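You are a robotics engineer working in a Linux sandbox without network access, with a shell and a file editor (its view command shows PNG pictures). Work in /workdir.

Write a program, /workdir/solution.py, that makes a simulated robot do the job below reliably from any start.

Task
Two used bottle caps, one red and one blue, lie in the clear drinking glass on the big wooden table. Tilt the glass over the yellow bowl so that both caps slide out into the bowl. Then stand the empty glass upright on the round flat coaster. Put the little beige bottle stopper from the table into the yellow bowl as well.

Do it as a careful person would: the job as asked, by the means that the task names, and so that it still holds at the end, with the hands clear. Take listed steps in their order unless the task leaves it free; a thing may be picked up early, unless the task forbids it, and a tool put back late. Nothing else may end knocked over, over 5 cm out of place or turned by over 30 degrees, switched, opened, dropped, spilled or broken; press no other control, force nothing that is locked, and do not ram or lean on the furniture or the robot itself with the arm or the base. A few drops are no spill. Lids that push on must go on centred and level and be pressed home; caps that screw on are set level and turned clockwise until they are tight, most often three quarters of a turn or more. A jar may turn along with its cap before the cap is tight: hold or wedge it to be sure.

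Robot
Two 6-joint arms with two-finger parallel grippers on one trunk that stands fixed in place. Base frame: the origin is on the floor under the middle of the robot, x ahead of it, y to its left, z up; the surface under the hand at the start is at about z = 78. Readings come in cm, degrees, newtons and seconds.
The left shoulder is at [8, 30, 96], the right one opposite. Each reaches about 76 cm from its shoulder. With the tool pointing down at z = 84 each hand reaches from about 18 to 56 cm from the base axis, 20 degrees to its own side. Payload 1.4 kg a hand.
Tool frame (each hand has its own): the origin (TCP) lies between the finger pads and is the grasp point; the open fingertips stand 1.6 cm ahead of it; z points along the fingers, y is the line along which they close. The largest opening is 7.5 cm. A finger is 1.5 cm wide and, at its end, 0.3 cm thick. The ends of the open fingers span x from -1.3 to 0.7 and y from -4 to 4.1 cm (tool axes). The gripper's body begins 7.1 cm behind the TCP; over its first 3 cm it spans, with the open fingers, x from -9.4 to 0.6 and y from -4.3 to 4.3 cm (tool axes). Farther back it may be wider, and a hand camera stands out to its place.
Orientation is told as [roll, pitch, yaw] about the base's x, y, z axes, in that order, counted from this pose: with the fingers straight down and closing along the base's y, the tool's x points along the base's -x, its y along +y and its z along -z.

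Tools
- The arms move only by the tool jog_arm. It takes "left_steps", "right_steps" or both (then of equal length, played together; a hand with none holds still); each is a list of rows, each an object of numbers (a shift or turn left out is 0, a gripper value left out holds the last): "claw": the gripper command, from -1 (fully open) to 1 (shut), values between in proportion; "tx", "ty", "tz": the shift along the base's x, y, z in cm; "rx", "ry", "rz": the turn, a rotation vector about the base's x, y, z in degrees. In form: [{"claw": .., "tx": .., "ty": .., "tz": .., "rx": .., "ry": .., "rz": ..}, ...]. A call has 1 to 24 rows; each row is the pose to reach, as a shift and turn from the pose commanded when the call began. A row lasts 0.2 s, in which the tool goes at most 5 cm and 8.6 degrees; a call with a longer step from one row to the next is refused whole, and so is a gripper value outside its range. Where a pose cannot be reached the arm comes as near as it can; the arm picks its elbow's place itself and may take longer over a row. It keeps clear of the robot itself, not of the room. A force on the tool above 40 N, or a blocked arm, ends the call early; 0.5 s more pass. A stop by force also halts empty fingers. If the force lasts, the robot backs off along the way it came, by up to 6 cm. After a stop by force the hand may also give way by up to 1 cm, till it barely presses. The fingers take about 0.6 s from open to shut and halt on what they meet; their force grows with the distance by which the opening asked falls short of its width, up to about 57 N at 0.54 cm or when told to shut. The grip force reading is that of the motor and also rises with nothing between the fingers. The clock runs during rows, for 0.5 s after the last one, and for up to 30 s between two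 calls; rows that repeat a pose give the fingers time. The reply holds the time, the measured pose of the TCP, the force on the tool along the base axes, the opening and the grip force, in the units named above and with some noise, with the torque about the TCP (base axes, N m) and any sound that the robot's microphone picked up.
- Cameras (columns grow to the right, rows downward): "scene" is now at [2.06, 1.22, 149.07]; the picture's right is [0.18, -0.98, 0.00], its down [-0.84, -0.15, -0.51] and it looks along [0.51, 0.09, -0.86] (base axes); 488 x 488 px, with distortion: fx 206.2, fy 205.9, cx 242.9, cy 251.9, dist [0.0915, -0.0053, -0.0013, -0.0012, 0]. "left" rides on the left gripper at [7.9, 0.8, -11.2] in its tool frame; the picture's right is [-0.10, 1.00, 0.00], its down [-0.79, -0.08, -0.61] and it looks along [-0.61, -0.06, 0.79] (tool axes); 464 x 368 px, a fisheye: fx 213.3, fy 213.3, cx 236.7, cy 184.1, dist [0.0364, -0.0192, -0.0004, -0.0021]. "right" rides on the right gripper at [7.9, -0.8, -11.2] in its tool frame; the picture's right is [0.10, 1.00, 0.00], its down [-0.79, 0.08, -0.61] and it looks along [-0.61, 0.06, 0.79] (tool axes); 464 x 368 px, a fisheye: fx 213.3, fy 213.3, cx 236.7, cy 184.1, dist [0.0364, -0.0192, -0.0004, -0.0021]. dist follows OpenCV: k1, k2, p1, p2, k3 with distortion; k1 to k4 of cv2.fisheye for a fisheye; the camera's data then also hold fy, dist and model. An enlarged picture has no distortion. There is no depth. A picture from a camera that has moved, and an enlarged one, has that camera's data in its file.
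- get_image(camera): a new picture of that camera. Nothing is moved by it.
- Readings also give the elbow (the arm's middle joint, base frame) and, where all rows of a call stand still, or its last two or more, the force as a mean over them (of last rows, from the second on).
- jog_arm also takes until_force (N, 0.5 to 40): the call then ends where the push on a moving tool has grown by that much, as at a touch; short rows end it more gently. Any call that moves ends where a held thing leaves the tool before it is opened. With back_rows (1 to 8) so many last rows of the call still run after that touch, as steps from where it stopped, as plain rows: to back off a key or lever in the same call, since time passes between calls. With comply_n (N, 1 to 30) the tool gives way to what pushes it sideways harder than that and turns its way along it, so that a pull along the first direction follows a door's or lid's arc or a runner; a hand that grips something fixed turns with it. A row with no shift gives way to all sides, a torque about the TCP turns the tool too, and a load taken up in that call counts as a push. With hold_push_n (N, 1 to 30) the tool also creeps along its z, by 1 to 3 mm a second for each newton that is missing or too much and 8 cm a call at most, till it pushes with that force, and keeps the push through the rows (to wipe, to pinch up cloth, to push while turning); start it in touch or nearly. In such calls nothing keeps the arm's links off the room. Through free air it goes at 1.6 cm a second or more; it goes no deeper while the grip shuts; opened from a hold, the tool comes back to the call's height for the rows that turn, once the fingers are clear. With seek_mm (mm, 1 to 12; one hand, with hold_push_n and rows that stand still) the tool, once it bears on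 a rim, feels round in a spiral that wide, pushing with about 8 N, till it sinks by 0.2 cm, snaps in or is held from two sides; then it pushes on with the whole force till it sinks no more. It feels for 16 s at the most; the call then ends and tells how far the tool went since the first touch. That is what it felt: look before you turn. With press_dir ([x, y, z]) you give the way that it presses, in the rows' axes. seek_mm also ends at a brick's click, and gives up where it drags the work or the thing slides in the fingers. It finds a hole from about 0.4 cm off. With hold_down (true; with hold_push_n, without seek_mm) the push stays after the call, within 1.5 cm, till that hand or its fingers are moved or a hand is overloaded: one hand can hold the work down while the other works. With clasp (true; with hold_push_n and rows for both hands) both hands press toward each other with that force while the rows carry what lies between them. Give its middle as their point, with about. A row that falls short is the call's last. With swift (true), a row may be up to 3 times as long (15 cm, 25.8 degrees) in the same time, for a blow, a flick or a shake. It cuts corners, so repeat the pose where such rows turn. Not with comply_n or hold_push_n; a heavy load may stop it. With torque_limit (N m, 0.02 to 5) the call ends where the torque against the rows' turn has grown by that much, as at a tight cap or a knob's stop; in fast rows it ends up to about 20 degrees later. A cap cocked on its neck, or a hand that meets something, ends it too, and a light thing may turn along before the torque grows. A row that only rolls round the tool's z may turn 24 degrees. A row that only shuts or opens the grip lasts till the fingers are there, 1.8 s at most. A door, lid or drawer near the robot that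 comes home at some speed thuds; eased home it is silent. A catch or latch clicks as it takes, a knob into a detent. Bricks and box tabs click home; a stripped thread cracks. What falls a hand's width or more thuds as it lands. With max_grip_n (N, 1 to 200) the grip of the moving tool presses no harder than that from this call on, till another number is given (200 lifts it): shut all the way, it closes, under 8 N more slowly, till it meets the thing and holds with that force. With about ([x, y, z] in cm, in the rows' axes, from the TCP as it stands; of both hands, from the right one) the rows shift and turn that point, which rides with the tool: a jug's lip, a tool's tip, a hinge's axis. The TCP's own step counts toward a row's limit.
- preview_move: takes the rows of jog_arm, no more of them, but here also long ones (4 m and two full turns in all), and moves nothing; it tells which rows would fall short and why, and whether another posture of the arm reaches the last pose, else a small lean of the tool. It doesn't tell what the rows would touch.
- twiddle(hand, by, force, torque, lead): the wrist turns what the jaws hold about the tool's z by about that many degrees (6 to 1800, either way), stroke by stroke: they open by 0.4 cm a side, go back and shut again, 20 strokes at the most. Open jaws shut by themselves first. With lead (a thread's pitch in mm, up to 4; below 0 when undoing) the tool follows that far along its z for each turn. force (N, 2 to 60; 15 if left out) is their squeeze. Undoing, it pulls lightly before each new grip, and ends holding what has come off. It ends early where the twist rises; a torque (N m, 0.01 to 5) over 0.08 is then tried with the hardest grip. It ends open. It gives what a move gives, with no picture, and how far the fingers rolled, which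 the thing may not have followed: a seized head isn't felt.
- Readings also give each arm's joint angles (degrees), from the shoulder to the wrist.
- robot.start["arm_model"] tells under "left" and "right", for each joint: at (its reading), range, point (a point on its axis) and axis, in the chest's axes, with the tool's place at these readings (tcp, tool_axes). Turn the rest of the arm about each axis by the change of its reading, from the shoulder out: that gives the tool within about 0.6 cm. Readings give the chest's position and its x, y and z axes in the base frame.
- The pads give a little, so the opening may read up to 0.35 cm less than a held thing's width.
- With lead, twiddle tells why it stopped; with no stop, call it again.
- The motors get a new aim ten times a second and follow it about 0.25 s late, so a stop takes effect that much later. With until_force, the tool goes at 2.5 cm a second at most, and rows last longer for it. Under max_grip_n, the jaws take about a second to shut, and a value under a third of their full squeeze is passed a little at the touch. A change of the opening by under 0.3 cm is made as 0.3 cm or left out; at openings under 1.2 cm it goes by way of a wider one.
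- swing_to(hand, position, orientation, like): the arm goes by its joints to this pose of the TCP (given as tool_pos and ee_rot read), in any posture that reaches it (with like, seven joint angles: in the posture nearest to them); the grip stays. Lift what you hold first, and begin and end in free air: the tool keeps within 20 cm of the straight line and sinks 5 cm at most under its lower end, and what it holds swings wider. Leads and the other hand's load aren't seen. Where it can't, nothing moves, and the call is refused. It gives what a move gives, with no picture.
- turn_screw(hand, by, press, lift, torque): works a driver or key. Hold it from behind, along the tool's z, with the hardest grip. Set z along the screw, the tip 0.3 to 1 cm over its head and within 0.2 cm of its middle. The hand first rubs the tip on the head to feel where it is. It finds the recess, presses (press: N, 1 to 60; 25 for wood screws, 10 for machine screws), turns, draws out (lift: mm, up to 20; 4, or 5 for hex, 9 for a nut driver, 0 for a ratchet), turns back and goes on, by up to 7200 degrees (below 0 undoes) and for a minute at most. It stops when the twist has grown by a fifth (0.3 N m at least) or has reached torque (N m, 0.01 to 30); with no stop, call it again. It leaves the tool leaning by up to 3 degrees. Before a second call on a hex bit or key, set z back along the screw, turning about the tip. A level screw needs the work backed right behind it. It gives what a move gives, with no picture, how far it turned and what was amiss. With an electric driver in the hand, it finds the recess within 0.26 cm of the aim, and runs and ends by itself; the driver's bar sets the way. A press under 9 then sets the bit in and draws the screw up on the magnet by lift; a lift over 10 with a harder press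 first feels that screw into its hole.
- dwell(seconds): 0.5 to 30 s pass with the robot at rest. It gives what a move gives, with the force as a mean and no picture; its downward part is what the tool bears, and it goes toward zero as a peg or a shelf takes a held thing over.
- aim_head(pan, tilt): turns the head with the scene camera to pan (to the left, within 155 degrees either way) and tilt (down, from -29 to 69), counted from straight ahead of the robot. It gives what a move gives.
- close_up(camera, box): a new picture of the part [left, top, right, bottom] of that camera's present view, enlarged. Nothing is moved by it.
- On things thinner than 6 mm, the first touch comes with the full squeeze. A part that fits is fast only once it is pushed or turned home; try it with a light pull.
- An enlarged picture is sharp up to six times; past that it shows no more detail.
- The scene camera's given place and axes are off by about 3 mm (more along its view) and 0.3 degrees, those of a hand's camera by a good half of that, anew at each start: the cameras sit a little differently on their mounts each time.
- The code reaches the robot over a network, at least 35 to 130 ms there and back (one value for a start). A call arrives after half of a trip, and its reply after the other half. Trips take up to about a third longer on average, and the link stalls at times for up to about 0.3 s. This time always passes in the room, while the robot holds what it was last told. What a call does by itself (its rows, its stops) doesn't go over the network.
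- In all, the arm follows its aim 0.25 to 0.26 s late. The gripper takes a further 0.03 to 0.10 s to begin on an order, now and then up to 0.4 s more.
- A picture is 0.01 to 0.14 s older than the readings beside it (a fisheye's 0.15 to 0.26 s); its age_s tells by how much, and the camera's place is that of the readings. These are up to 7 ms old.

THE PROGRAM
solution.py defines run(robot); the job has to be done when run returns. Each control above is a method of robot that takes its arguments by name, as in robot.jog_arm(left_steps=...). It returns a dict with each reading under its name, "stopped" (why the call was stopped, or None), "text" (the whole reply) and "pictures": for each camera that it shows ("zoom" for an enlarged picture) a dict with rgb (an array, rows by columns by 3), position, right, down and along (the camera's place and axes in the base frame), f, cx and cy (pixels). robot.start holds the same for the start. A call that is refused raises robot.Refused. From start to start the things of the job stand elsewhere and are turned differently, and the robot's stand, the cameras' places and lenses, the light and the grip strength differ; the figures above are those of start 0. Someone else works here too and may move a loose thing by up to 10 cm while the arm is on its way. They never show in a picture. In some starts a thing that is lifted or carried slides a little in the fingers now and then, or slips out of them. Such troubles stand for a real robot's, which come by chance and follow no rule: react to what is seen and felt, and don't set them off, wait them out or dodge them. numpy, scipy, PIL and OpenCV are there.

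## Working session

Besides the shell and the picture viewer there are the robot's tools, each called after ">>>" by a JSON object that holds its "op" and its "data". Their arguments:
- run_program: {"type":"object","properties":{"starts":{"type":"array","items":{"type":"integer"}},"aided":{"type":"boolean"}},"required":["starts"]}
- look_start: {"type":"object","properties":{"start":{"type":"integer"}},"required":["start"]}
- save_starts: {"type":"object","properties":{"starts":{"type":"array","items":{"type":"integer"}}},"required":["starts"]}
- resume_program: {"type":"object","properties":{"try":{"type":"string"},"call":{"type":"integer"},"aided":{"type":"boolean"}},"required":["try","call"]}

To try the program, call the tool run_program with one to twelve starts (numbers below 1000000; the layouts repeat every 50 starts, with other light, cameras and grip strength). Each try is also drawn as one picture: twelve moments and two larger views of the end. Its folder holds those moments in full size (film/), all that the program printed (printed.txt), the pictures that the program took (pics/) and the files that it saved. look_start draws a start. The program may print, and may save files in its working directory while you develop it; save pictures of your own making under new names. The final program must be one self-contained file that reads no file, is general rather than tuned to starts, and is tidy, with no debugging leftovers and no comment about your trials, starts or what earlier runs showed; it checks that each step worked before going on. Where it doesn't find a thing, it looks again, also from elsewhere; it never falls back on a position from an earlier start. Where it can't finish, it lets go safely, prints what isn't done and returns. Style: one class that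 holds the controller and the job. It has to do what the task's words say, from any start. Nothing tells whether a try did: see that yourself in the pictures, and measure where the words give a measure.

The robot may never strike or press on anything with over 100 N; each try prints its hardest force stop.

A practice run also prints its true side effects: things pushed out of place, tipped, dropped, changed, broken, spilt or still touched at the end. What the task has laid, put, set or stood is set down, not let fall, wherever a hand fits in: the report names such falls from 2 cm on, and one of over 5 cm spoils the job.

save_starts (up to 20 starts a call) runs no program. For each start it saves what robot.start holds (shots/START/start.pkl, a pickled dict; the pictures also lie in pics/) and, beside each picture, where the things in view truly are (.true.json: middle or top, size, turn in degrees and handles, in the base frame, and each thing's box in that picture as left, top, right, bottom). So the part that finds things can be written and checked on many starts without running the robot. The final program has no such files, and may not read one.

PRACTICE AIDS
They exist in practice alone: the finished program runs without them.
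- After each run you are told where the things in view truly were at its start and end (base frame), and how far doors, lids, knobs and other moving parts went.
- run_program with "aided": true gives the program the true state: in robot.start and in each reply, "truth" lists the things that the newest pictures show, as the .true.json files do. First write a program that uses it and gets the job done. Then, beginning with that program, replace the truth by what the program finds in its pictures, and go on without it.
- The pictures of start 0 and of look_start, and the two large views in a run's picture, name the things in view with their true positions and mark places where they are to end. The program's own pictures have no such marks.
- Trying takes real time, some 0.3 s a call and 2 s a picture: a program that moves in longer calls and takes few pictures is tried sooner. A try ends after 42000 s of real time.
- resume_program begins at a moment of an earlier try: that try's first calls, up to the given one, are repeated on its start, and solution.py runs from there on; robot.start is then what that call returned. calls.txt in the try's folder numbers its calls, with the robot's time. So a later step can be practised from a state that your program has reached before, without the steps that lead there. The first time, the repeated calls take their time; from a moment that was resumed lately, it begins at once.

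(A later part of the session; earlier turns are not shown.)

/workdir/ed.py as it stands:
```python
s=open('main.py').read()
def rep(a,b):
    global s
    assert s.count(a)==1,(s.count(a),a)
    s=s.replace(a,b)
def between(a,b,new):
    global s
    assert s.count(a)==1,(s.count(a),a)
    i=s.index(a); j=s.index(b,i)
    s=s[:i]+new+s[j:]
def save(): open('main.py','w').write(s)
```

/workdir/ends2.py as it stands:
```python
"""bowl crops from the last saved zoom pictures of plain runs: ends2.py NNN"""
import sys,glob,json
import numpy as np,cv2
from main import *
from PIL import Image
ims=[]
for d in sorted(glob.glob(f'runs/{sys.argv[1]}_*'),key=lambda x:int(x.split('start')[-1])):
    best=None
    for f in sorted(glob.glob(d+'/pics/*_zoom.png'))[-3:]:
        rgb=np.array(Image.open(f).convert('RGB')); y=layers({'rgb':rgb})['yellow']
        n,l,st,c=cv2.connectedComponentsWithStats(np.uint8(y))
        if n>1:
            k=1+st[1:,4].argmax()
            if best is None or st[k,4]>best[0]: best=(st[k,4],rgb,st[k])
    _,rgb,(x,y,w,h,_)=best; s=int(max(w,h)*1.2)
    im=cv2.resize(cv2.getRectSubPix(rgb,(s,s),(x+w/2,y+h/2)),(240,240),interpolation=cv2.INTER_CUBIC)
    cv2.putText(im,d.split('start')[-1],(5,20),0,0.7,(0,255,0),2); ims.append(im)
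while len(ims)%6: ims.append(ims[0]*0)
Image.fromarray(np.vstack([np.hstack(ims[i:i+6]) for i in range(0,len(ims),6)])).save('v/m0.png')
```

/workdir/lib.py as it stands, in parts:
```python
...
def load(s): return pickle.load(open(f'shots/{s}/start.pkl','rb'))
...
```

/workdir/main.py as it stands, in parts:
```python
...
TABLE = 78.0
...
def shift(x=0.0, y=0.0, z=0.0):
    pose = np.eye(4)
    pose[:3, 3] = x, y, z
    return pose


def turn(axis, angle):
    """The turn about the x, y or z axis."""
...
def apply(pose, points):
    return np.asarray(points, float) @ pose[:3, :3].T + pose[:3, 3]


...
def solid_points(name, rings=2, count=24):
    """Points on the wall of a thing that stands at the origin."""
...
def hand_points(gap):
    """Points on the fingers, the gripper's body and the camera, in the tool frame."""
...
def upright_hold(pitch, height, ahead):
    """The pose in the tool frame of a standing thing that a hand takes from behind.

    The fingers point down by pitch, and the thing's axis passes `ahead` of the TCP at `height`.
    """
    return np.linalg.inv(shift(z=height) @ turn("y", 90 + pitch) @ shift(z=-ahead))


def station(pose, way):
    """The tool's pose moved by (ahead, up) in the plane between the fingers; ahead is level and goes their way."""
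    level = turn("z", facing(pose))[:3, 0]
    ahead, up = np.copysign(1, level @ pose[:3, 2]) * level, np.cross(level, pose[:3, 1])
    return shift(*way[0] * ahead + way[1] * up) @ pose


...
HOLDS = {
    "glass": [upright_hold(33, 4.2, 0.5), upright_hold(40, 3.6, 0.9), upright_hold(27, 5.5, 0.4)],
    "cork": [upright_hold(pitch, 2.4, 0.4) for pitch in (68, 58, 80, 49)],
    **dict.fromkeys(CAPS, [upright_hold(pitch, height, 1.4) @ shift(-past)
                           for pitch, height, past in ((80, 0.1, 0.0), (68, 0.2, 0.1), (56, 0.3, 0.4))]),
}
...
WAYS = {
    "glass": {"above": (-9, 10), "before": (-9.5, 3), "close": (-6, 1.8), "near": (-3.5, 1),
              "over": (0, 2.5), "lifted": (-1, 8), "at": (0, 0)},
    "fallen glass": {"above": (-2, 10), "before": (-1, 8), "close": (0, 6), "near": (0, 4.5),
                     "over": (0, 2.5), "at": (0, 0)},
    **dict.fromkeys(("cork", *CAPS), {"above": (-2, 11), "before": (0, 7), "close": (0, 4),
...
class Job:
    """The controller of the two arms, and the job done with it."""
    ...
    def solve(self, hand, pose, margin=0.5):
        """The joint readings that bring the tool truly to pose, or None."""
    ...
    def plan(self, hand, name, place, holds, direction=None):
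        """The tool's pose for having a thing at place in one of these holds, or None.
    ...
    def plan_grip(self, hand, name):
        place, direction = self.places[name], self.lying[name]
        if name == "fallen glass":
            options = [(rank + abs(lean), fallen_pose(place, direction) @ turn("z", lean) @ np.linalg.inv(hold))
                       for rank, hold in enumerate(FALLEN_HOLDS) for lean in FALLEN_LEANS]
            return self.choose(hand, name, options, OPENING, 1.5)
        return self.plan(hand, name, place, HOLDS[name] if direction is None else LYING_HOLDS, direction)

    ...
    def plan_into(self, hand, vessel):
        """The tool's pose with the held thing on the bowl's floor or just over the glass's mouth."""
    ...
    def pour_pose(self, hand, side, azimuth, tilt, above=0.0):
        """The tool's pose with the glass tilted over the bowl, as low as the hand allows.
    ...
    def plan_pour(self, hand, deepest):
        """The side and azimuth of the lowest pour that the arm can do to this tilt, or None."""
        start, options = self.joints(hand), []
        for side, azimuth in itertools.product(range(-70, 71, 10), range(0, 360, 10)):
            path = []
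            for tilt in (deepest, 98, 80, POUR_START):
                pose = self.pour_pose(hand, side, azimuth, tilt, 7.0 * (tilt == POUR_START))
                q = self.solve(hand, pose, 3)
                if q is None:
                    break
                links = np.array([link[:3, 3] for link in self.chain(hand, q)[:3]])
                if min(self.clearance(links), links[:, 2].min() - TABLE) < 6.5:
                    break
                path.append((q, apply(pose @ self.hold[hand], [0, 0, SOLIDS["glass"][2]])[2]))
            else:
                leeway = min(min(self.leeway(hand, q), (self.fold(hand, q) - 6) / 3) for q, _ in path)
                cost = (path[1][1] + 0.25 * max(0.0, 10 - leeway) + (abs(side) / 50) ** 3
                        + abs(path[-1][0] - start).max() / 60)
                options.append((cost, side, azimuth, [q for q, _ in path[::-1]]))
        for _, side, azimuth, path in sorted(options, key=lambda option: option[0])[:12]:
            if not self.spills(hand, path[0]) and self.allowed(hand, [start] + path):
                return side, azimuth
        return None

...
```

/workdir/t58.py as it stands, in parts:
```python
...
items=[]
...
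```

View /workdir/runs/027_start31/film.png

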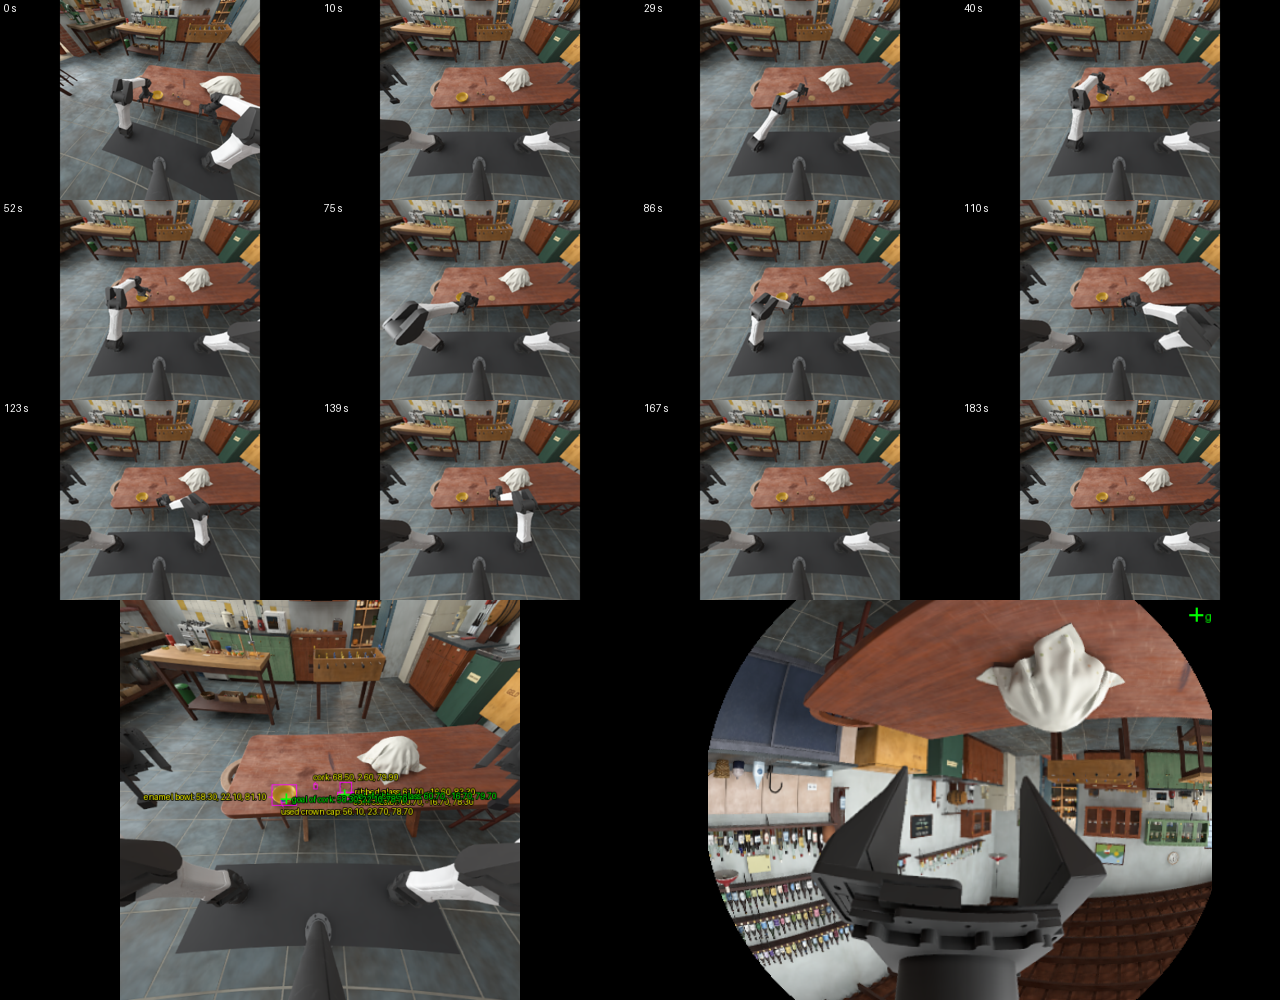

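View /workdir/runs/027_start39/film.png

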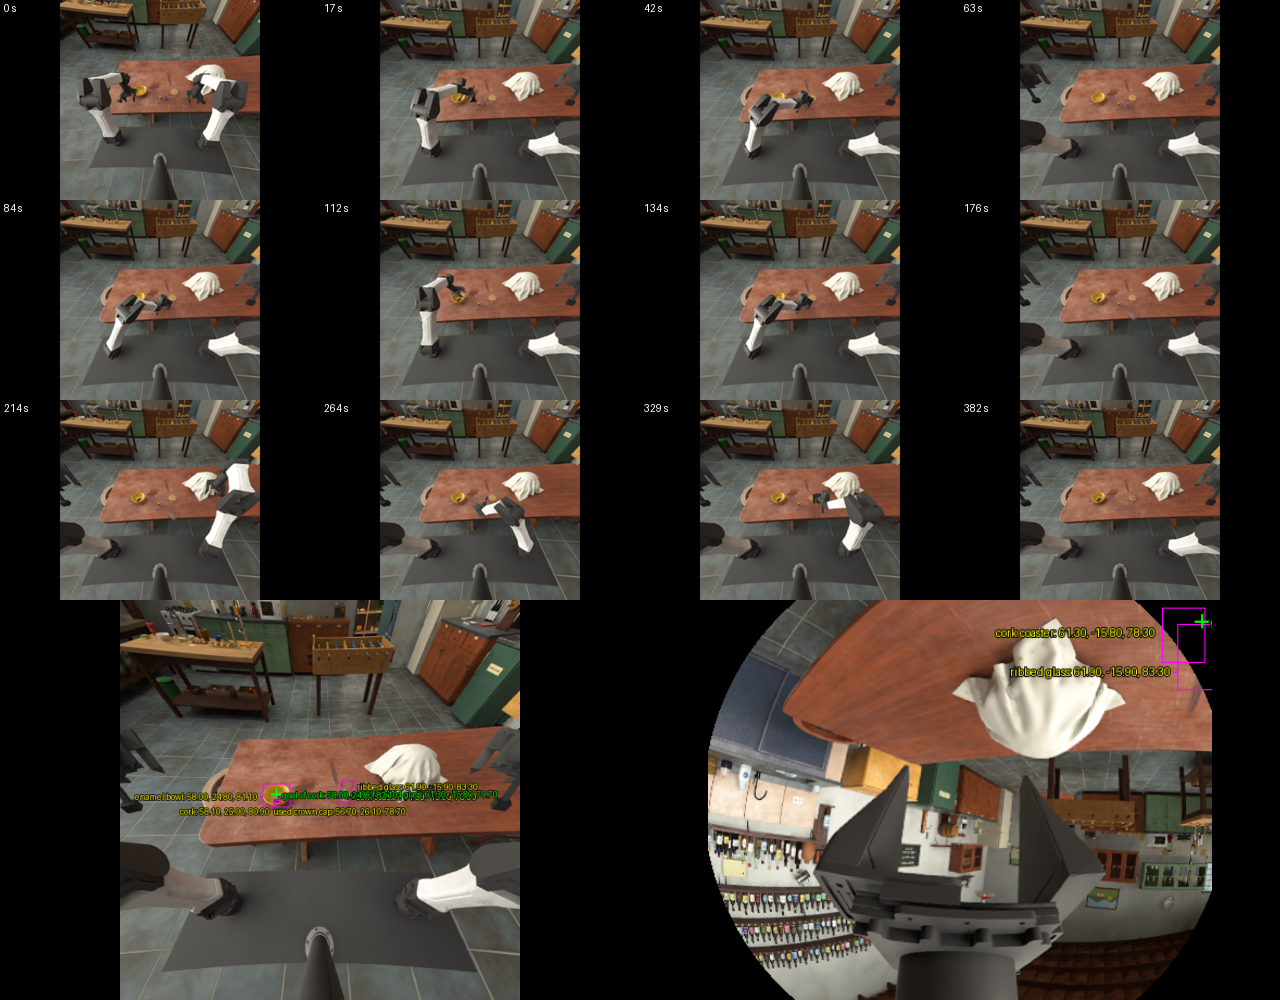

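```bash
cd /workdir; python ends2.py 027; cut -c1-170 runs/027_start39/calls.txt | sed -n 50,180p; cat runs/027_start39/printed.txt
```

```text
50 72.0 s jog_arm
51 73.5 s jog_arm
52 73.6 s get_image
53 74.0 s close_up
54 75.8 s jog_arm
55 75.9 s get_image
56 76.2 s close_up
57 77.6 s jog_arm
58 77.8 s get_image
59 78.0 s close_up
60 79.4 s jog_arm
61 81.4 s jog_arm
62 81.5 s get_image
63 82.5 s jog_arm
64 84.3 s jog_arm
65 87.2 s jog_arm
66 87.2 s get_image
67 88.5 s preview_move
68 93.8 s jog_arm
69 94.8 s jog_arm
70 94.8 s get_image
71 97.6 s jog_arm
72 97.7 s get_image
73 100.0 s jog_arm
74 105.4 s jog_arm
75 107.1 s jog_arm
76 108.7 s dwell
77 112.5 s jog_arm
78 114.0 s jog_arm
79 114.1 s get_image
80 120.7 s jog_arm
81 121.6 s jog_arm
82 121.7 s get_image
83 124.9 s jog_arm
84 125.0 s get_image
85 126.7 s jog_arm
86 127.7 s jog_arm
87 128.7 s jog_arm
88 129.6 s jog_arm
89 130.6 s jog_arm
90 131.6 s jog_arm
91 132.5 s jog_arm
92 133.5 s jog_arm
93 134.4 s jog_arm
94 135.4 s jog_arm
95 136.8 s jog_arm
96 139.5 s jog_arm
97 140.9 s jog_arm
98 146.3 s jog_arm
99 148.1 s jog_arm
100 148.1 s close_up
101 148.2 s close_up
102 148.3 s close_up
103 155.0 s jog_arm
104 155.1 s get_image
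105 156.0 s close_up
106 157.6 s jog_arm
107 157.7 s get_image
108 157.9 s close_up
109 159.3 s jog_arm
110 159.4 s get_image
111 159.6 s close_up
112 161.0 s jog_arm
113 163.0 s jog_arm
114 163.0 s get_image
115 164.9 s jog_arm
116 167.3 s jog_arm
117 169.7 s jog_arm
118 171.2 s jog_arm
119 176.0 s jog_arm
120 176.1 s close_up
121 176.2 s close_up
122 176.2 s close_up
123 181.3 s jog_arm
124 181.4 s get_image
125 184.8 s jog_arm
126 184.9 s get_image
127 188.3 s jog_arm
128 188.3 s get_image
129 194.2 s jog_arm
130 194.2 s get_image
131 197.6 s jog_arm
132 201.2 s jog_arm
133 201.2 s get_image
134 204.7 s jog_arm
135 204.7 s get_image
136 208.2 s jog_arm
137 208.2 s get_image
138 214.1 s jog_arm
139 214.2 s get_image
140 219.6 s jog_arm
141 237.6 s jog_arm
142 237.6 s get_image
143 239.2 s jog_arm
144 239.3 s get_image
145 240.9 s jog_arm
146 241.0 s get_image
147 242.6 s jog_arm
148 244.8 s jog_arm
149 244.9 s get_image
150 246.0 s jog_arm
151 248.0 s jog_arm
152 250.4 s jog_arm
153 255.8 s jog_arm
154 257.6 s jog_arm
155 257.6 s get_image
156 260.5 s jog_arm
157 260.5 s get_image
158 262.1 s jog_arm
159 263.1 s jog_arm
160 264.1 s jog_arm
161 265.0 s jog_arm
162 266.0 s jog_arm
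163 267.0 s jog_arm
164 267.9 s jog_arm
165 268.9 s jog_arm
166 269.9 s jog_arm
167 270.8 s jog_arm
168 271.8 s jog_arm
169 272.8 s jog_arm
170 273.7 s jog_arm
171 275.1 s jog_arm
172 277.9 s jog_arm
173 279.4 s jog_arm
174 284.8 s jog_arm
175 288.6 s jog_arm
176 288.6 s close_up
177 288.7 s close_up
178 288.8 s close_up
179 295.3 s jog_arm
180 295.4 s get_image
Mishap: the glass slipped out of the right hand
Done: the caps and the cork are in the bowl, and the glass stands on the coaster.
```

View /workdir/v/m0.png

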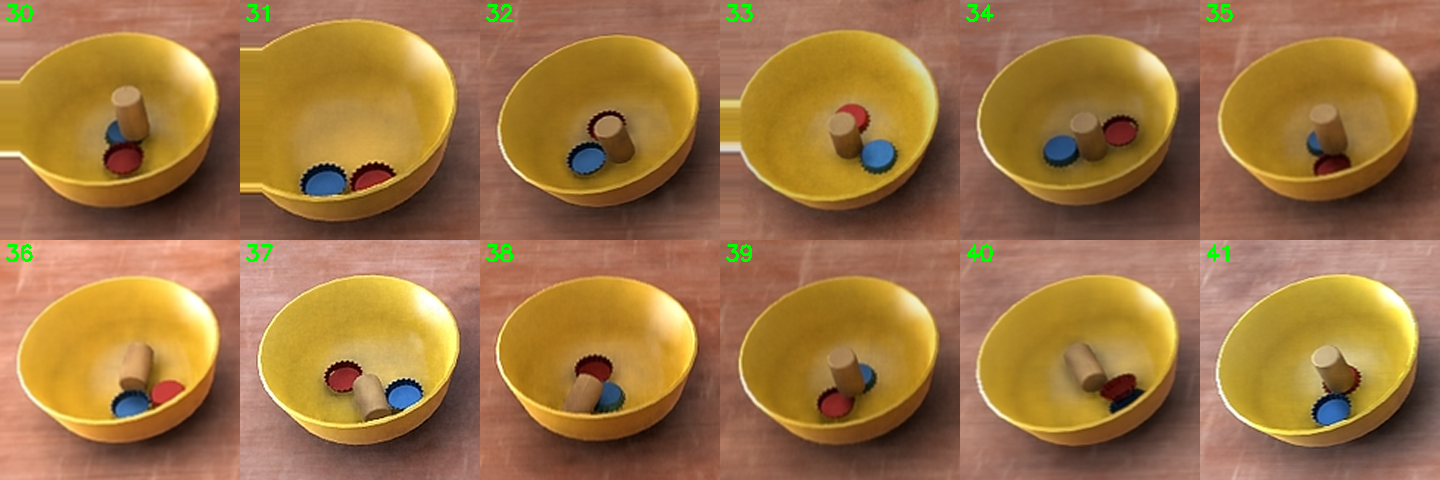

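```bash
cd /workdir; cat > t62.py <<'E'
import pickle,types,glob
from main import *
np.set_printoptions(linewidth=220,suppress=True,precision=1)
log=pickle.load(open('runs/026_start262/log.pkl','rb')); J=Job(types.SimpleNamespace(start=log[0][1]))
print(J.arm['left'])
base=J.arm['left']['base']
def reach(name,hold,margin=3,z=TABLE):
    out={}
    for way,w in WAYS[name].items():
        r=[r for r in np.arange(30,90,0.25) if J.solve('left',station(shift(base[0]+r,base[1],z)@np.linalg.inv(hold),w),margin) is not None]
        out[way]=max(r) if r else None
    return out
for name,holds in (('cork',[(68,2.4,.4),(58,2.4,.4),(49,2.4,.4),(46,2.6,.7),(43,2.8,.8),(40,3.0,.9),(37,3.2,1.0),(33,3.3,1.2)]),('glass',[(33,4.2,.5),(40,3.6,.9),(27,5.5,.4),(20,6.5,0.4)])):
    for h in holds:
        hold=upright_hold(*h); low=apply(np.linalg.inv(hold),hand_points(5.2))[:,2].min()
        print(name,h,'low %.2f'%low,reach(name,hold), 'm1',reach(name,hold,1)['at'])
for p,y in (((68.5,2.6),30),((68.5,2.6),-30),((66,-5),30),((66,-5),-30)): print(p,np.hypot(p[0]-base[0],p[1]-y))
import json
rows=[]
for f in sorted(glob.glob('shots/*/pics/*scene*.true.json')+glob.glob('shots/*/*scene*.true.json')):
    t=json.load(open(f)); t=t if isinstance(t,list) else t.get('things',t)
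    try: rows.append((f.split('/')[1],{x['name']:x['centre'][:2] for x in t}))
    except Exception as e: print(f,e); break
for s,d in rows:
    g=np.array(d['ribbed glass']); print(s,g,*[(k[-6:],np.array(d[k])-g) for k in ('enamel bowl','cork coaster','cork') if k in d])
E
python t62.py
```

```text
{'side': 1, 'base': array([ 6., 30., 96.]), 'lengths': [np.float64(2.000024999843752), np.float64(26.40374405269071), np.float64(25.22156616865812), np.float64(7.4044206159507535)], 'bend': np.float64(13.76199838121586), 'tool': array([ 4.4,  0. , 16.6]), 'range': array([[-148.,  -88.,    2.,  -88.,    2., -118.],
       [ 173.,  118.,  175.,   88.,  178.,  118.]])}
cork (68, 2.4, 0.4) low 1.03 {'above': np.float64(56.25), 'before': np.float64(55.75), 'close': np.float64(56.5), 'near': np.float64(57.0), 'over': np.float64(57.0), 'at': np.float64(57.5)} m1 57.75
cork (58, 2.4, 0.4) low 1.01 {'above': np.float64(60.75), 'before': np.float64(60.25), 'close': np.float64(61.0), 'near': np.float64(61.25), 'over': np.float64(61.5), 'at': np.float64(61.75)} m1 62.0
cork (49, 2.4, 0.4) low 1.04 {'above': np.float64(65.0), 'before': np.float64(64.25), 'close': np.float64(64.75), 'near': np.float64(65.0), 'over': np.float64(65.25), 'at': np.float64(65.5)} m1 65.75
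cork (46, 2.6, 0.7) low 1.47 {'above': np.float64(66.25), 'before': np.float64(65.5), 'close': np.float64(66.25), 'near': np.float64(66.5), 'over': np.float64(66.5), 'at': np.float64(66.75)} m1 67.0
cork (43, 2.8, 0.8) low 1.74 {'above': np.float64(67.75), 'before': np.float64(66.75), 'close': np.float64(67.5), 'near': np.float64(67.75), 'over': np.float64(67.75), 'at': np.float64(68.0)} m1 68.25
cork (40, 3.0, 0.9) low 2.01 {'above': np.float64(69.0), 'before': np.float64(68.0), 'close': np.float64(68.75), 'near': np.float64(68.75), 'over': np.float64(69.0), 'at': np.float64(69.25)} m1 69.5
cork (37, 3.2, 1.0) low 1.89 {'above': np.float64(70.25), 'before': np.float64(69.25), 'close': np.float64(69.75), 'near': np.float64(70.0), 'over': np.float64(70.0), 'at': np.float64(70.25)} m1 70.5
cork (33, 3.3, 1.2) low 1.03 {'above': np.float64(72.0), 'before': np.float64(71.0), 'close': np.float64(71.5), 'near': np.float64(71.5), 'over': np.float64(71.5), 'at': np.float64(71.75)} m1 72.0
glass (33, 4.2, 0.5) low 1.55 {'above': np.float64(78.5), 'before': np.float64(80.25), 'close': np.float64(77.0), 'near': np.float64(74.5), 'over': np.float64(71.0), 'lifted': np.float64(71.0), 'at': np.float64(71.25)} m1 71.5
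glass (40, 3.6, 0.9) low 2.61 {'above': np.float64(76.0), 'before': np.float64(78.25), 'close': np.float64(75.0), 'near': np.float64(72.5), 'over': np.float64(68.75), 'lifted': np.float64(68.75), 'at': np.float64(69.0)} m1 69.25
glass (27, 5.5, 0.4) low 1.27 {'above': np.float64(80.25), 'before': np.float64(82.0), 'close': np.float64(78.75), 'near': np.float64(76.25), 'over': np.float64(72.5), 'lifted': np.float64(72.75), 'at': np.float64(72.75)} m1 73.0
glass (20, 6.5, 0.4) low 0.55 {'above': np.float64(82.25), 'before': np.float64(83.75), 'close': np.float64(80.5), 'near': np.float64(78.0), 'over': np.float64(74.5), 'lifted': np.float64(74.75), 'at': np.float64(74.5)} m1 74.75
(68.5, 2.6) 68.22397232644842
(68.5, 2.6) 70.4734730235427
(66, -5) 69.4449451004175
(66, -5) 64.98153891683391
0 [51.  0.] ('l bowl', array([ 8.2, 20.1])) ('oaster', array([ 12.5, -20.1])) ('cork', array([-6.7, 19.3]))
1 [51.  0.] ('l bowl', array([ 8.5, 30. ])) ('oaster', array([  5.7, -14.9])) ('cork', array([-6.2,  3.5]))
10 [51.  0.] ('l bowl', array([-1.6, 20.2])) ('oaster', array([  9.1, -14.4])) ('cork', array([4. , 9.7]))
11 [51.  0.] ('l bowl', array([10.9, 33.2])) ('oaster', array([ -7.1, -30.1])) ('cork', array([-7.2, -4.5]))
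12 [56.  0.] ('l bowl', array([ 6.6, 15.6])) ('oaster', array([  8. , -10.4])) ('cork', array([-7. ,  1.8]))
13 [51.  0.] ('l bowl', array([ 6.5, 31.1])) ('oaster', array([ -7.2, -32. ])) ('cork', array([-7.2,  0.1]))
14 [56.  5.] ('l bowl', array([ 3.6, 29.5])) ('oaster', array([ -0.9, -18.4])) ('cork', array([2.2, 9.9]))
15 [56. -5.] ('l bowl', array([ 8.2, 33.9])) ('oaster', array([ 12.2, -15.6])) ('cork', array([-7.9, -4.8]))
16 [46. -5.] ('l bowl', array([15.1, 13. ])) ('oaster', array([ 12.2, -14.4])) ('cork', array([-2.7,  7. ]))
17 [56.  5.] ('l bowl', array([ 9.6, 30.6])) ('oaster', array([ 11.6, -15.1])) ('cork', array([-9.7, 14.8]))
18 [46.  5.] ('l bowl', array([14.7, 13.7])) ('oaster', array([  8.4, -19.1])) ('cork', array([-7.7,  7.9]))
19 [51.  5.] ('l bowl', array([ 8.5, 32.7])) ('oaster', array([  6.9, -15. ])) ('cork', array([-7.2, 21.6]))
2 [51. -5.] ('l bowl', array([ 8.6, 32.6])) ('oaster', array([ -3.1, -32.6])) ('cork', array([2. , 9.3]))
20 [56. -5.] ('l bowl', array([11.7, 32. ])) ('oaster', array([ -3.8, -30. ])) ('cork', array([-7.7, 19.6]))
21 [56.  0.] ('l bowl', array([11.8, 24.5])) ('oaster', array([ -0.5, -15.7])) ('cork', array([-7.4, 15.2]))
22 [51.  0.] ('l bowl', array([-7.9, 23.5])) ('oaster', array([  9.5, -13. ])) ('cork', array([-3.5,  6.3]))
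23 [46.  5.] ('l bowl', array([11.6, 24.6])) ('oaster', array([ -4.2, -16. ])) ('cork', array([-8.1,  5.2]))
24 [46.  0.] ('l bowl', array([-3.5, 24.3])) ('oaster', array([ -8.1, -18.5])) ('cork', array([-4.5, 13.2]))
25 [46. -5.] ('l bowl', array([ 0.6, 21.4])) ('oaster', array([ 10.2, -18.3])) ('cork', array([-8.4,  3.3]))
26 [51.  0.] ('l bowl', array([10.2, 20.8])) ('oaster', array([ -3.7, -24.3])) ('cork', array([-8.3, -3.8]))
27 [56. -5.] ('l bowl', array([15. , 24.6])) ('oaster', array([  0.3, -14.6])) ('cork', array([-5.8, 18.7]))
28 [46.  5.] ('l bowl', array([-0.7, 22.8])) ('oaster', array([  0.6, -13.9])) ('cork', array([-10. ,   9.6]))
29 [51.  0.] ('l bowl', array([15.5, 29. ])) ('oaster', array([ -5. , -33.2])) ('cork', array([-3. , 18.8]))
3 [51.  0.] ('l bowl', array([ 1.3, 22.7])) ('oaster', array([ -1.4, -17.6])) ('cork', array([-8.5,  6. ]))
4 [56.  0.] ('l bowl', array([ 4.8, 15.8])) ('oaster', array([ -3.7, -29.8])) ('cork', array([-7.3, 15.4]))
5 [51.  0.] ('l bowl', array([15.5, 22. ])) ('oaster', array([ -7.5, -31.2])) ('cork', array([-10.4,  16.1]))
6 [51.  5.] ('l bowl', array([ 8.1, 14.5])) ('oaster', array([ -1. , -12.4])) ('cork', array([-8.6,  3.6]))
7 [56. -5.] ('l bowl', array([16.5, 27.2])) ('oaster', array([ -6.8, -22.2])) ('cork', array([-6.4, -0.4]))
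8 [51. -5.] ('l bowl', array([14.6, 22.4])) ('oaster', array([ 10.8, -12. ])) ('cork', array([-7.3, 12.5]))
9 [56. -5.] ('l bowl', array([-5.4, 16.5])) ('oaster', array([ 12.9, -16.8])) ('cork', array([-9.3, -2. ]))
```

```bash
cd /workdir; cat jumps.py; python jumps.py 2>&1 | tail -70
```

```text
import sys,pickle,glob
import numpy as np
np.set_printoptions(linewidth=200,suppress=True,precision=1)
for d in sorted(sum([glob.glob(f'runs/{a}_*') for a in sys.argv[1:]],[])):
    log=pickle.load(open(d+'/log.pkl','rb')); last={}; o=[]
    for k,(n,r,st) in enumerate(log):
        held=[v for v in r.get('job',{}).get('held',{}).values() if v]
        for t in r.get('truth',[]):
            if 'cap' in t['name'] or 'bread' in t['name']: continue
            nm=t['name'].split()[-1]
            if nm in last and nm not in held and np.linalg.norm(np.subtract(last[nm],t['centre'])[:2])>(0.5 if nm!='cork' or abs(last[nm][2]-79.9)<.1 else 4): o.append(f"{k}:{nm}{np.subtract(t['centre'],last[nm])}")
            last[nm]=t['centre']
    if o: print(d[5:],*o)
```

```bash
cd /workdir; cat > t63.py <<'E'
import pickle,types,sys
from main import *
import main
np.set_printoptions(linewidth=220,suppress=True,precision=1)
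log=pickle.load(open('runs/026_start262/log.pkl','rb')); J=Job(types.SimpleNamespace(start=log[0][1]))
J.allowed=lambda *a:True
h='left'; base=J.arm[h]['base']
def at(r,az=-20): return np.array([base[0]+r*np.cos(np.radians(az)),base[1]+r*np.sin(np.radians(az)),TABLE])
def fold(p): return None if p is None else (round(J.fold(h,J.solve(h,p))),round(float(np.degrees(np.arcsin(-p[2,2])))))
def holding(name,hold,w):
    J.held[h]=name; J.hold[h]=hold; J.width[h]=w
    q=J.solve(h,station(shift(*at(52))@turn('z',-20)@np.linalg.inv(hold),(-1,9)))
    J.joints=lambda hand:q
for r in [*range(22,40,3),*range(56,80,2)]:
    out=[r]
    J.held[h]=None
    for name,ly in (('cork',None),('cork',10),('glass',None),('red cap',None)):
        J.places={name:at(r)}; J.lying={name:ly}; out.append((name[:4]+('L' if ly else ''),fold(J.plan_grip(h,name))))
    J.places={'bowl':at(r)}
    res=[]
    for hold in (HOLDS['cork'][0],HOLDS['cork'][-1]):
        holding('cork',hold,2.1); p=J.plan_into(h,'bowl'); res.append(None if p is None else (fold(p),round(float(apply(p@hold,solid_points('cork'))[:,2].min()-78.45),1)))
    out.append(('into',res))
    holding('glass',HOLDS['glass'][0],5.8)
    out.append(('pour',[J.plan_pour(h,d) for d in (116,105)]))
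    J.places={'coaster':at(r)}
    out.append(('coaster',[fold(J.plan(h,'glass',at(r)+[0,0,.6],[g])) for g in HOLDS['glass']]))
    print(*out,flush=True)
E
time python t63.py
```

```text
22 ('cork', (141, 68)) ('corkL', (141, 68)) ('glas', (155, 40)) ('red ', (131, 80)) ('into', [((140, 68), 0.0), ((140, 68), 0.0)]) ('pour', [(-20, 280), (10, 40)]) ('coaster', [None, (157, 40), None])
25 ('cork', (135, 68)) ('corkL', (135, 68)) ('glas', (158, 33)) ('red ', (124, 80)) ('into', [((134, 68), 0.0), ((134, 68), 0.0)]) ('pour', [(30, 40), (20, 40)]) ('coaster', [(157, 33), (156, 40), (156, 27)])
28 ('cork', (128, 68)) ('corkL', (128, 68)) ('glas', (153, 33)) ('red ', (117, 80)) ('into', [((128, 68), 0.0), ((127, 68), 0.0)]) ('pour', [(-30, 280), (-20, 280)]) ('coaster', [(155, 33), (152, 40), (155, 27)])
31 ('cork', (121, 68)) ('corkL', (121, 68)) ('glas', (150, 33)) ('red ', (109, 80)) ('into', [((121, 68), 0.0), ((120, 68), 0.0)]) ('pour', [(-20, 270), (-30, 280)]) ('coaster', [(149, 33), (148, 40), (153, 27)])
34 ('cork', (114, 68)) ('corkL', (113, 68)) ('glas', (145, 33)) ('red ', (101, 80)) ('into', [((113, 68), 0.0), ((113, 68), 0.0)]) ('pour', [(-20, 270), (-30, 280)]) ('coaster', [(145, 33), (142, 40), (147, 27)])
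37 ('cork', (106, 68)) ('corkL', (106, 68)) ('glas', (141, 33)) ('red ', (92, 80)) ('into', [((105, 68), 0.0), ((105, 68), 0.0)]) ('pour', [(20, 50), (-30, 280)]) ('coaster', [(141, 33), (136, 40), (142, 27)])
56 ('cork', (57, 58)) ('corkL', (55, 58)) ('glas', (92, 33)) ('red ', (35, 68)) ('into', [((46, 63), 0.0), ((45, 63), 0.0)]) ('pour', [(30, 70), (-30, 260)]) ('coaster', [(92, 33), (85, 40), (97, 27)])
58 ('cork', (47, 58)) ('corkL', (44, 58)) ('glas', (85, 33)) ('red ', (53, 56)) ('into', [((47, 58), 0.0), ((46, 58), 0.0)]) ('pour', [(-30, 250), (-30, 250)]) ('coaster', [(85, 33), (78, 40), (90, 27)])
60 ('cork', (34, 58)) ('corkL', (50, 50)) ('glas', (79, 33)) ('red ', (42, 56)) ('into', [((34, 58), 0.0), ((33, 58), 0.0)]) ('pour', [(40, 70), (40, 70)]) ('coaster', [(78, 33), (71, 40), (84, 27)])
62 ('cork', (45, 49)) ('corkL', (39, 50)) ('glas', (71, 33)) ('red ', None) ('into', [((35, 53), 0.0), ((34, 53), -0.0)]) ('pour', [(50, 60), (50, 60)]) ('coaster', [(71, 33), (63, 40), (77, 27)])
64 ('cork', (32, 49)) ('corkL', None) ('glas', (63, 33)) ('red ', None) ('into', [((36, 48), 0.0), ((35, 48), 0.0)]) ('pour', [(-50, 260), (-50, 250)]) ('coaster', [(63, 33), (54, 40), (70, 27)])
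66 ('cork', None) ('corkL', None) ('glas', (54, 33)) ('red ', None) ('into', [((36, 43), 0.0), ((34, 43), 0.5)]) ('pour', [(-60, 260), (-60, 250)]) ('coaster', [(54, 33), (43, 40), (62, 27)])
68 ('cork', None) ('corkL', None) ('glas', (44, 33)) ('red ', None) ('into', [((34, 38), 1.0), ((33, 38), 1.0)]) ('pour', [None, (-70, 250)]) ('coaster', [(43, 33), (28, 40), (52, 27)])
70 ('cork', None) ('corkL', None) ('glas', (30, 33)) ('red ', None) ('into', [((30, 33), 2.4), ((29, 33), 2.4)]) ('pour', [None, None]) ('coaster', [(29, 33), None, (41, 27)])
72 ('cork', None) ('corkL', None) ('glas', (26, 27)) ('red ', None) ('into', [None, None]) ('pour', [None, None]) ('coaster', [None, None, (26, 27)])
74 ('cork', None) ('corkL', None) ('glas', None) ('red ', None) ('into', [None, None]) ('pour', [None, None]) ('coaster', [None, None, None])
76 ('cork', None) ('corkL', None) ('glas', None) ('red ', None) ('into', [None, None]) ('pour', [None, None]) ('coaster', [None, None, None])
78 ('cork', None) ('corkL', None) ('glas', None) ('red ', None) ('into', [None, None]) ('pour', [None, None]) ('coaster', [None, None, None])
real	0m13.327s
user	0m13.462s
sys	0m0.024s
```

```bash
cd /workdir; cat > t64.py <<'E'
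import pickle,glob
import numpy as np
np.set_printoptions(linewidth=200,suppress=True,precision=1)
seen=set(); n_runs=0
def rad(p): return min(np.hypot(p[0]-6,p[1]-s) for s in (30,-30))
for d in sorted(glob.glob('runs/0*_start*')):
    try: log=pickle.load(open(d+'/log.pkl','rb'))
    except Exception: continue
    if not any('job' in r for _,r,_ in log): continue
    n_runs+=1; last={}
    for k,(n,r,st) in enumerate(log):
        held=[v for v in r.get('job',{}).get('held',{}).values() if v]
        for t in r.get('truth',[]):
            if 'cap' in t['name'] or 'bread' in t['name']: continue
            nm=t['name'].split()[-1]; c=np.array(t['centre'])
            if nm in last and nm not in held and 2.5<np.linalg.norm((last[nm]-c)[:2])<11 and abs(last[nm][2]-c[2])<0.15 and c[2]<83.5:
                key=(d.split('start')[1],nm)
                if key not in seen: seen.add(key); print(d[5:],k,nm,last[nm][:2],'->',c[:2],'d',round(np.linalg.norm(last[nm]-c),1),'r',round(rad(last[nm]),1),round(rad(c),1))
            last[nm]=c
print(n_runs)
E
time python t64.py
```

```text
Traceback (most recent call last):
  File "/workdir/t64.py", line 9, in <module>
    if not any('job' in r for _,r,_ in log): continue
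           ~~~^^^^^^^^^^^^^^^^^^^^^^^^^^^^^
  File "/workdir/t64.py", line 9, in <genexpr>
    if not any('job' in r for _,r,_ in log): continue
                              ^^^^^
ValueError: not enough values to unpack (expected 3, got 2)

real	0m0.103s
user	0m0.148s
sys	0m0.012s
```

```bash
cd /workdir; sed -i "s/    if not any('job' in r for _,r,_ in log): continue/    if len(log[0])!=3 or not any('job' in r for _,r,_ in log): continue/" t64.py; time python t64.py
```

```text
009_start11 67 glass [49.6  2.6] -> [42.  -0.3] d 8.1 r 51.5 46.7
009_start3 72 cork [42.5  6. ] -> [38.5  9.6] d 5.4 r 43.7 38.4
009_start7 63 glass [46.8  3.6] -> [53.3  1. ] d 7.0 r 48.6 55.5
009_start8 67 glass [49.7 -0.5] -> [49.1 -6.3] d 5.8 r 52.7 49.2
010_start19 63 cork [43.8 26.6] -> [40.1 23.1] d 5.1 r 38.0 34.8
010_start20 58 glass [49.8 -0.5] -> [53.9 -9.5] d 9.9 r 52.8 52.1
011_start27 61 cork [50.2 13.7] -> [55.7 16.1] d 6.0 r 47.1 51.6
011_start70 63 glass [50.2  0. ] -> [52.   6.7] d 6.9 r 53.4 51.6
012_start100 30 cork [41.5 19.4] -> [36.7 24.7] d 7.2 r 37.0 31.2
012_start101 24 bowl [59.5 30. ] -> [68.5 32.1] d 9.2 r 53.5 62.5
012_start103 10 cork [42.5  6. ] -> [37.9 10. ] d 6.1 r 43.7 37.7
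016_start165 97 cork [48.1 -9.8] -> [ 52.2 -15.8] d 7.3 r 46.7 48.3
017_start169 191 cork [43.8 26.6] -> [50.  26.9] d 6.2 r 38.0 44.1
017_start173 86 cork [37.9 10.2] -> [33.6  7. ] d 5.4 r 37.5 35.9
018_start170 94 glass [50.2 -0.8] -> [49.5 -8.7] d 7.9 r 53.0 48.4
020_start206 306 cork [42.4  8.6] -> [43.3  1.4] d 7.3 r 42.2 47.0
020_start216 21 glass [ 49.3 -12.2] -> [ 45.5 -14.1] d 4.2 r 46.8 42.6
020_start224 60 glass [52.8 -3.8] -> [56.3 -5.5] d 3.9 r 53.6 55.9
021_start113 104 cork [43.8  0.1] -> [46.9 -7.7] d 8.4 r 48.2 46.6
021_start16 107 cork [43.3  2. ] -> [39.5 -5. ] d 8.0 r 46.6 41.8
021_start20 144 cork [48.3 14.6] -> [45.6  6. ] d 9.0 r 45.0 46.3
021_start207 12 cork [49.6 -5.4] -> [ 45.8 -10.8] d 6.6 r 50.1 44.2
021_start67 102 cork [46.3 19.8] -> [45.5 26.2] d 6.4 r 41.6 39.7
023_start216 102 coaster [ 58.2 -19.4] -> [ 63.6 -21.3] d 5.7 r 53.3 58.3
023_start217 112 glass [49.1 -0.5] -> [48.9 -8. ] d 7.5 r 52.2 48.2
023_start221 200 cork [48.6 15.2] -> [44.2 10.5] d 6.4 r 45.1 42.9
024_start206 376 coaster [50.  -7.4] -> [ 45.4 -11.2] d 6.0 r 49.5 43.7
024_start213 12 cork [43.8  0.1] -> [44.8  5.5] d 5.5 r 48.2 45.9
024_start219 52 coaster [ 57.9 -10. ] -> [63.6 -9.9] d 5.7 r 55.6 61.0
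024_start222 20 glass [51.  0.] -> [55.1 -2.8] d 5.0 r 54.1 56.1
025_start208 64 glass [50.5 -3.5] -> [46.   0.1] d 5.8 r 51.8 49.9
025_start253 72 cork [42.5  6. ] -> [42.6  0.5] d 5.5 r 43.7 47.0
025_start262 460 cork [49.   1.8] -> [50.8 -3.8] d 5.9 r 51.4 51.9
025_start273 62 cork [37.9 10.2] -> [36. 18.] d 8.0 r 37.5 32.3
026_start263 12 cork [43.8  0.1] -> [45.6 -8. ] d 8.3 r 48.2 45.3
026_start277 59 glass [50.2 -0.8] -> [53.6 -5.7] d 6.0 r 53.0 53.4
026_start312 60 glass [47.4 -9.7] -> [ 49.3 -16. ] d 6.6 r 46.1 45.5
156
real	0m6.601s
user	0m2.382s
sys	0m2.520s
```

```bash
cd /workdir; cp main.py main_v10.py; python - <<'E'
exec(open('ed.py').read())
rep('''    "cork": [upright_hold(pitch, 2.4, 0.4) for pitch in (68, 58, 80, 49)],
''','''    "cork": [upright_hold(pitch, 2.4, 0.4) for pitch in (68, 58, 80, 49, 41)] + [upright_hold(33, 3.4, 0.6)],
''')
rep('itertools.product(range(-70, 71, 10), range(0, 360, 10))','itertools.product(range(-90, 91, 10), range(0, 360, 10))')
save()
E
cat >> t63.py <<'E'
for hh in ((41,2.4,.4),(33,3.4,.6),(44,1.3,1.1),(44,1.2,1.0),(40,1.5,1.0)):
    print(hh,apply(np.linalg.inv(upright_hold(*hh)),hand_points(5.2))[:,2].min())
J.places={'bowl':at(66)}
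for r in (64,66,68,69,70,71,72,73):
    J.places={'bowl':at(r)}
    for g in HOLDS['glass']:
      holding('glass',g,5.8); o=[]
      for d in (116,110,105):
        c=J.plan_pour(h,d)
        if c: o.append((d,c,round(float(apply(J.pour_pose(h,*c,98)@g,[0,0,9.3])[2]),1),[round(J.fold(h,J.solve(h,J.pour_pose(h,*c,t)))) for t in (58,72,90,d)]))
      print(r,o)
E
sed -i 's/\[\*range(22,40,3),\*range(56,80,2)\]/range(62,76,2)/' t63.py; python t63.py
```

```text
62 ('cork', (45, 49)) ('corkL', (39, 50)) ('glas', (71, 33)) ('red ', None) ('into', [((35, 53), 0.0), ((45, 48), 0.0)]) ('pour', [(50, 60), (50, 60)]) ('coaster', [(71, 33), (63, 40), (77, 27)])
64 ('cork', (32, 49)) ('corkL', None) ('glas', (63, 33)) ('red ', None) ('into', [((36, 48), 0.0), ((37, 48), 0.0)]) ('pour', [(-50, 260), (-50, 250)]) ('coaster', [(63, 33), (54, 40), (70, 27)])
66 ('cork', (40, 41)) ('corkL', None) ('glas', (54, 33)) ('red ', None) ('into', [((36, 43), 0.0), ((32, 43), 0.0)]) ('pour', [(-60, 260), (-60, 250)]) ('coaster', [(54, 33), (43, 40), (62, 27)])
68 ('cork', (44, 33)) ('corkL', None) ('glas', (44, 33)) ('red ', None) ('into', [((34, 38), 1.0), ((32, 38), -0.0)]) ('pour', [(-90, 210), (-70, 250)]) ('coaster', [(43, 33), (28, 40), (52, 27)])
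70 ('cork', (31, 33)) ('corkL', None) ('glas', (30, 33)) ('red ', None) ('into', [((30, 33), 2.4), ((30, 33), 1.0)]) ('pour', [(-90, 220), (-80, 240)]) ('coaster', [(29, 33), None, (41, 27)])
72 ('cork', None) ('corkL', None) ('glas', (26, 27)) ('red ', None) ('into', [None, None]) ('pour', [None, (-90, 240)]) ('coaster', [None, None, (26, 27)])
74 ('cork', None) ('corkL', None) ('glas', None) ('red ', None) ('into', [None, None]) ('pour', [None, None]) ('coaster', [None, None, None])
(41, 2.4, 0.4) 1.0844324590554506
(33, 3.4, 0.6) 0.8071864388289325
(44, 1.3, 1.1) 0.4491329545334457
(44, 1.2, 1.0) 0.2796671174875458
(40, 1.5, 1.0) 0.5780963240047916
64 [(116, (-50, 260), 90.5, [34, 32, 30, 33]), (110, (-50, 250), 90.5, [34, 38, 43, 48]), (105, (-50, 250), 90.5, [34, 38, 43, 46])]
64 [(116, (-80, 190), 92.1, [30, 49, 60, 64]), (110, (-60, 260), 91.6, [35, 35, 36, 41]), (105, (-60, 250), 91.6, [39, 44, 48, 52])]
64 [(116, (-50, 260), 90.1, [42, 41, 38, 36]), (110, (-50, 250), 90.1, [41, 45, 49, 51]), (105, (-50, 250), 90.1, [41, 45, 49, 50])]
66 [(116, (-60, 260), 91.1, [35, 34, 34, 37]), (110, (-60, 260), 91.1, [35, 34, 34, 36]), (105, (-60, 250), 91.1, [36, 41, 45, 47])]
66 [(116, (-80, 200), 92.1, [27, 45, 56, 59]), (110, (-60, 250), 91.6, [23, 30, 36, 42]), (105, (-70, 250), 91.9, [37, 42, 46, 48])]
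66 [(116, (-60, 260), 90.7, [44, 43, 41, 41]), (110, (-60, 250), 90.7, [45, 48, 51, 53]), (105, (-60, 250), 90.7, [45, 48, 51, 52])]
68 [(116, (-90, 210), 92.3, [37, 46, 51, 50]), (110, (-70, 260), 91.6, [32, 32, 33, 33]), (105, (-70, 250), 91.6, [35, 39, 43, 44])]
68 [(116, (-90, 210), 92.2, [34, 44, 49, 47]), (110, (80, 100), 92.1, [30, 43, 51, 53]), (105, (-70, 240), 91.9, [22, 34, 41, 44])]
68 [(116, (-60, 260), 90.7, [31, 29, 26, 27]), (110, (-60, 250), 90.7, [31, 35, 39, 42]), (105, (-60, 250), 90.7, [31, 35, 39, 41])]
69 [(116, (-90, 210), 92.3, [30, 40, 45, 45]), (110, (-70, 250), 91.6, [27, 32, 36, 38]), (105, (-70, 250), 91.6, [27, 32, 36, 38])]
69 [(116, (-90, 220), 92.2, [32, 41, 45, 42]), (110, (-80, 230), 92.1, [26, 37, 44, 45]), (105, (-80, 240), 92.1, [26, 35, 40, 40])]
69 [(116, (-90, 210), 92.4, [37, 45, 50, 50]), (110, (-70, 260), 91.4, [36, 35, 34, 33]), (105, (-70, 250), 91.4, [38, 41, 44, 45])]
70 [(116, (-90, 220), 92.3, [31, 39, 43, 42]), (110, (-80, 230), 92.0, [27, 37, 44, 46]), (105, (-80, 240), 92.0, [31, 37, 41, 42])]
70 [(116, (-90, 220), 92.2, [23, 34, 39, 35]), (110, (-90, 230), 92.2, [26, 35, 38, 35]), (105, (-90, 230), 92.2, [26, 35, 38, 36])]
70 [(116, (-90, 210), 92.4, [29, 39, 44, 45]), (110, (-70, 250), 91.4, [31, 35, 37, 38]), (105, (-70, 250), 91.4, [31, 35, 37, 38])]
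71 [(116, (-90, 220), 92.3, [21, 32, 37, 35]), (110, (-80, 240), 92.0, [21, 30, 34, 35]), (105, (-80, 240), 92.0, [21, 30, 34, 35])]
71 []
71 [(116, (-90, 220), 92.4, [31, 39, 43, 43]), (110, (-70, 250), 91.4, [21, 26, 30, 31]), (105, (-70, 250), 91.4, [21, 26, 30, 31])]
72 [(110, (-90, 240), 92.3, [20, 26, 27, 23]), (105, (-90, 240), 92.3, [20, 26, 27, 25])]
72 []
72 [(116, (-90, 220), 92.4, [22, 32, 37, 36]), (110, (-80, 250), 91.9, [25, 28, 29, 28]), (105, (-80, 250), 91.9, [25, 28, 29, 29])]
73 []
73 []
73 [(116, (-90, 230), 92.4, [20, 28, 31, 29]), (110, (-90, 240), 92.4, [24, 28, 28, 27]), (105, (-90, 240), 92.4, [24, 28, 28, 28])]
```

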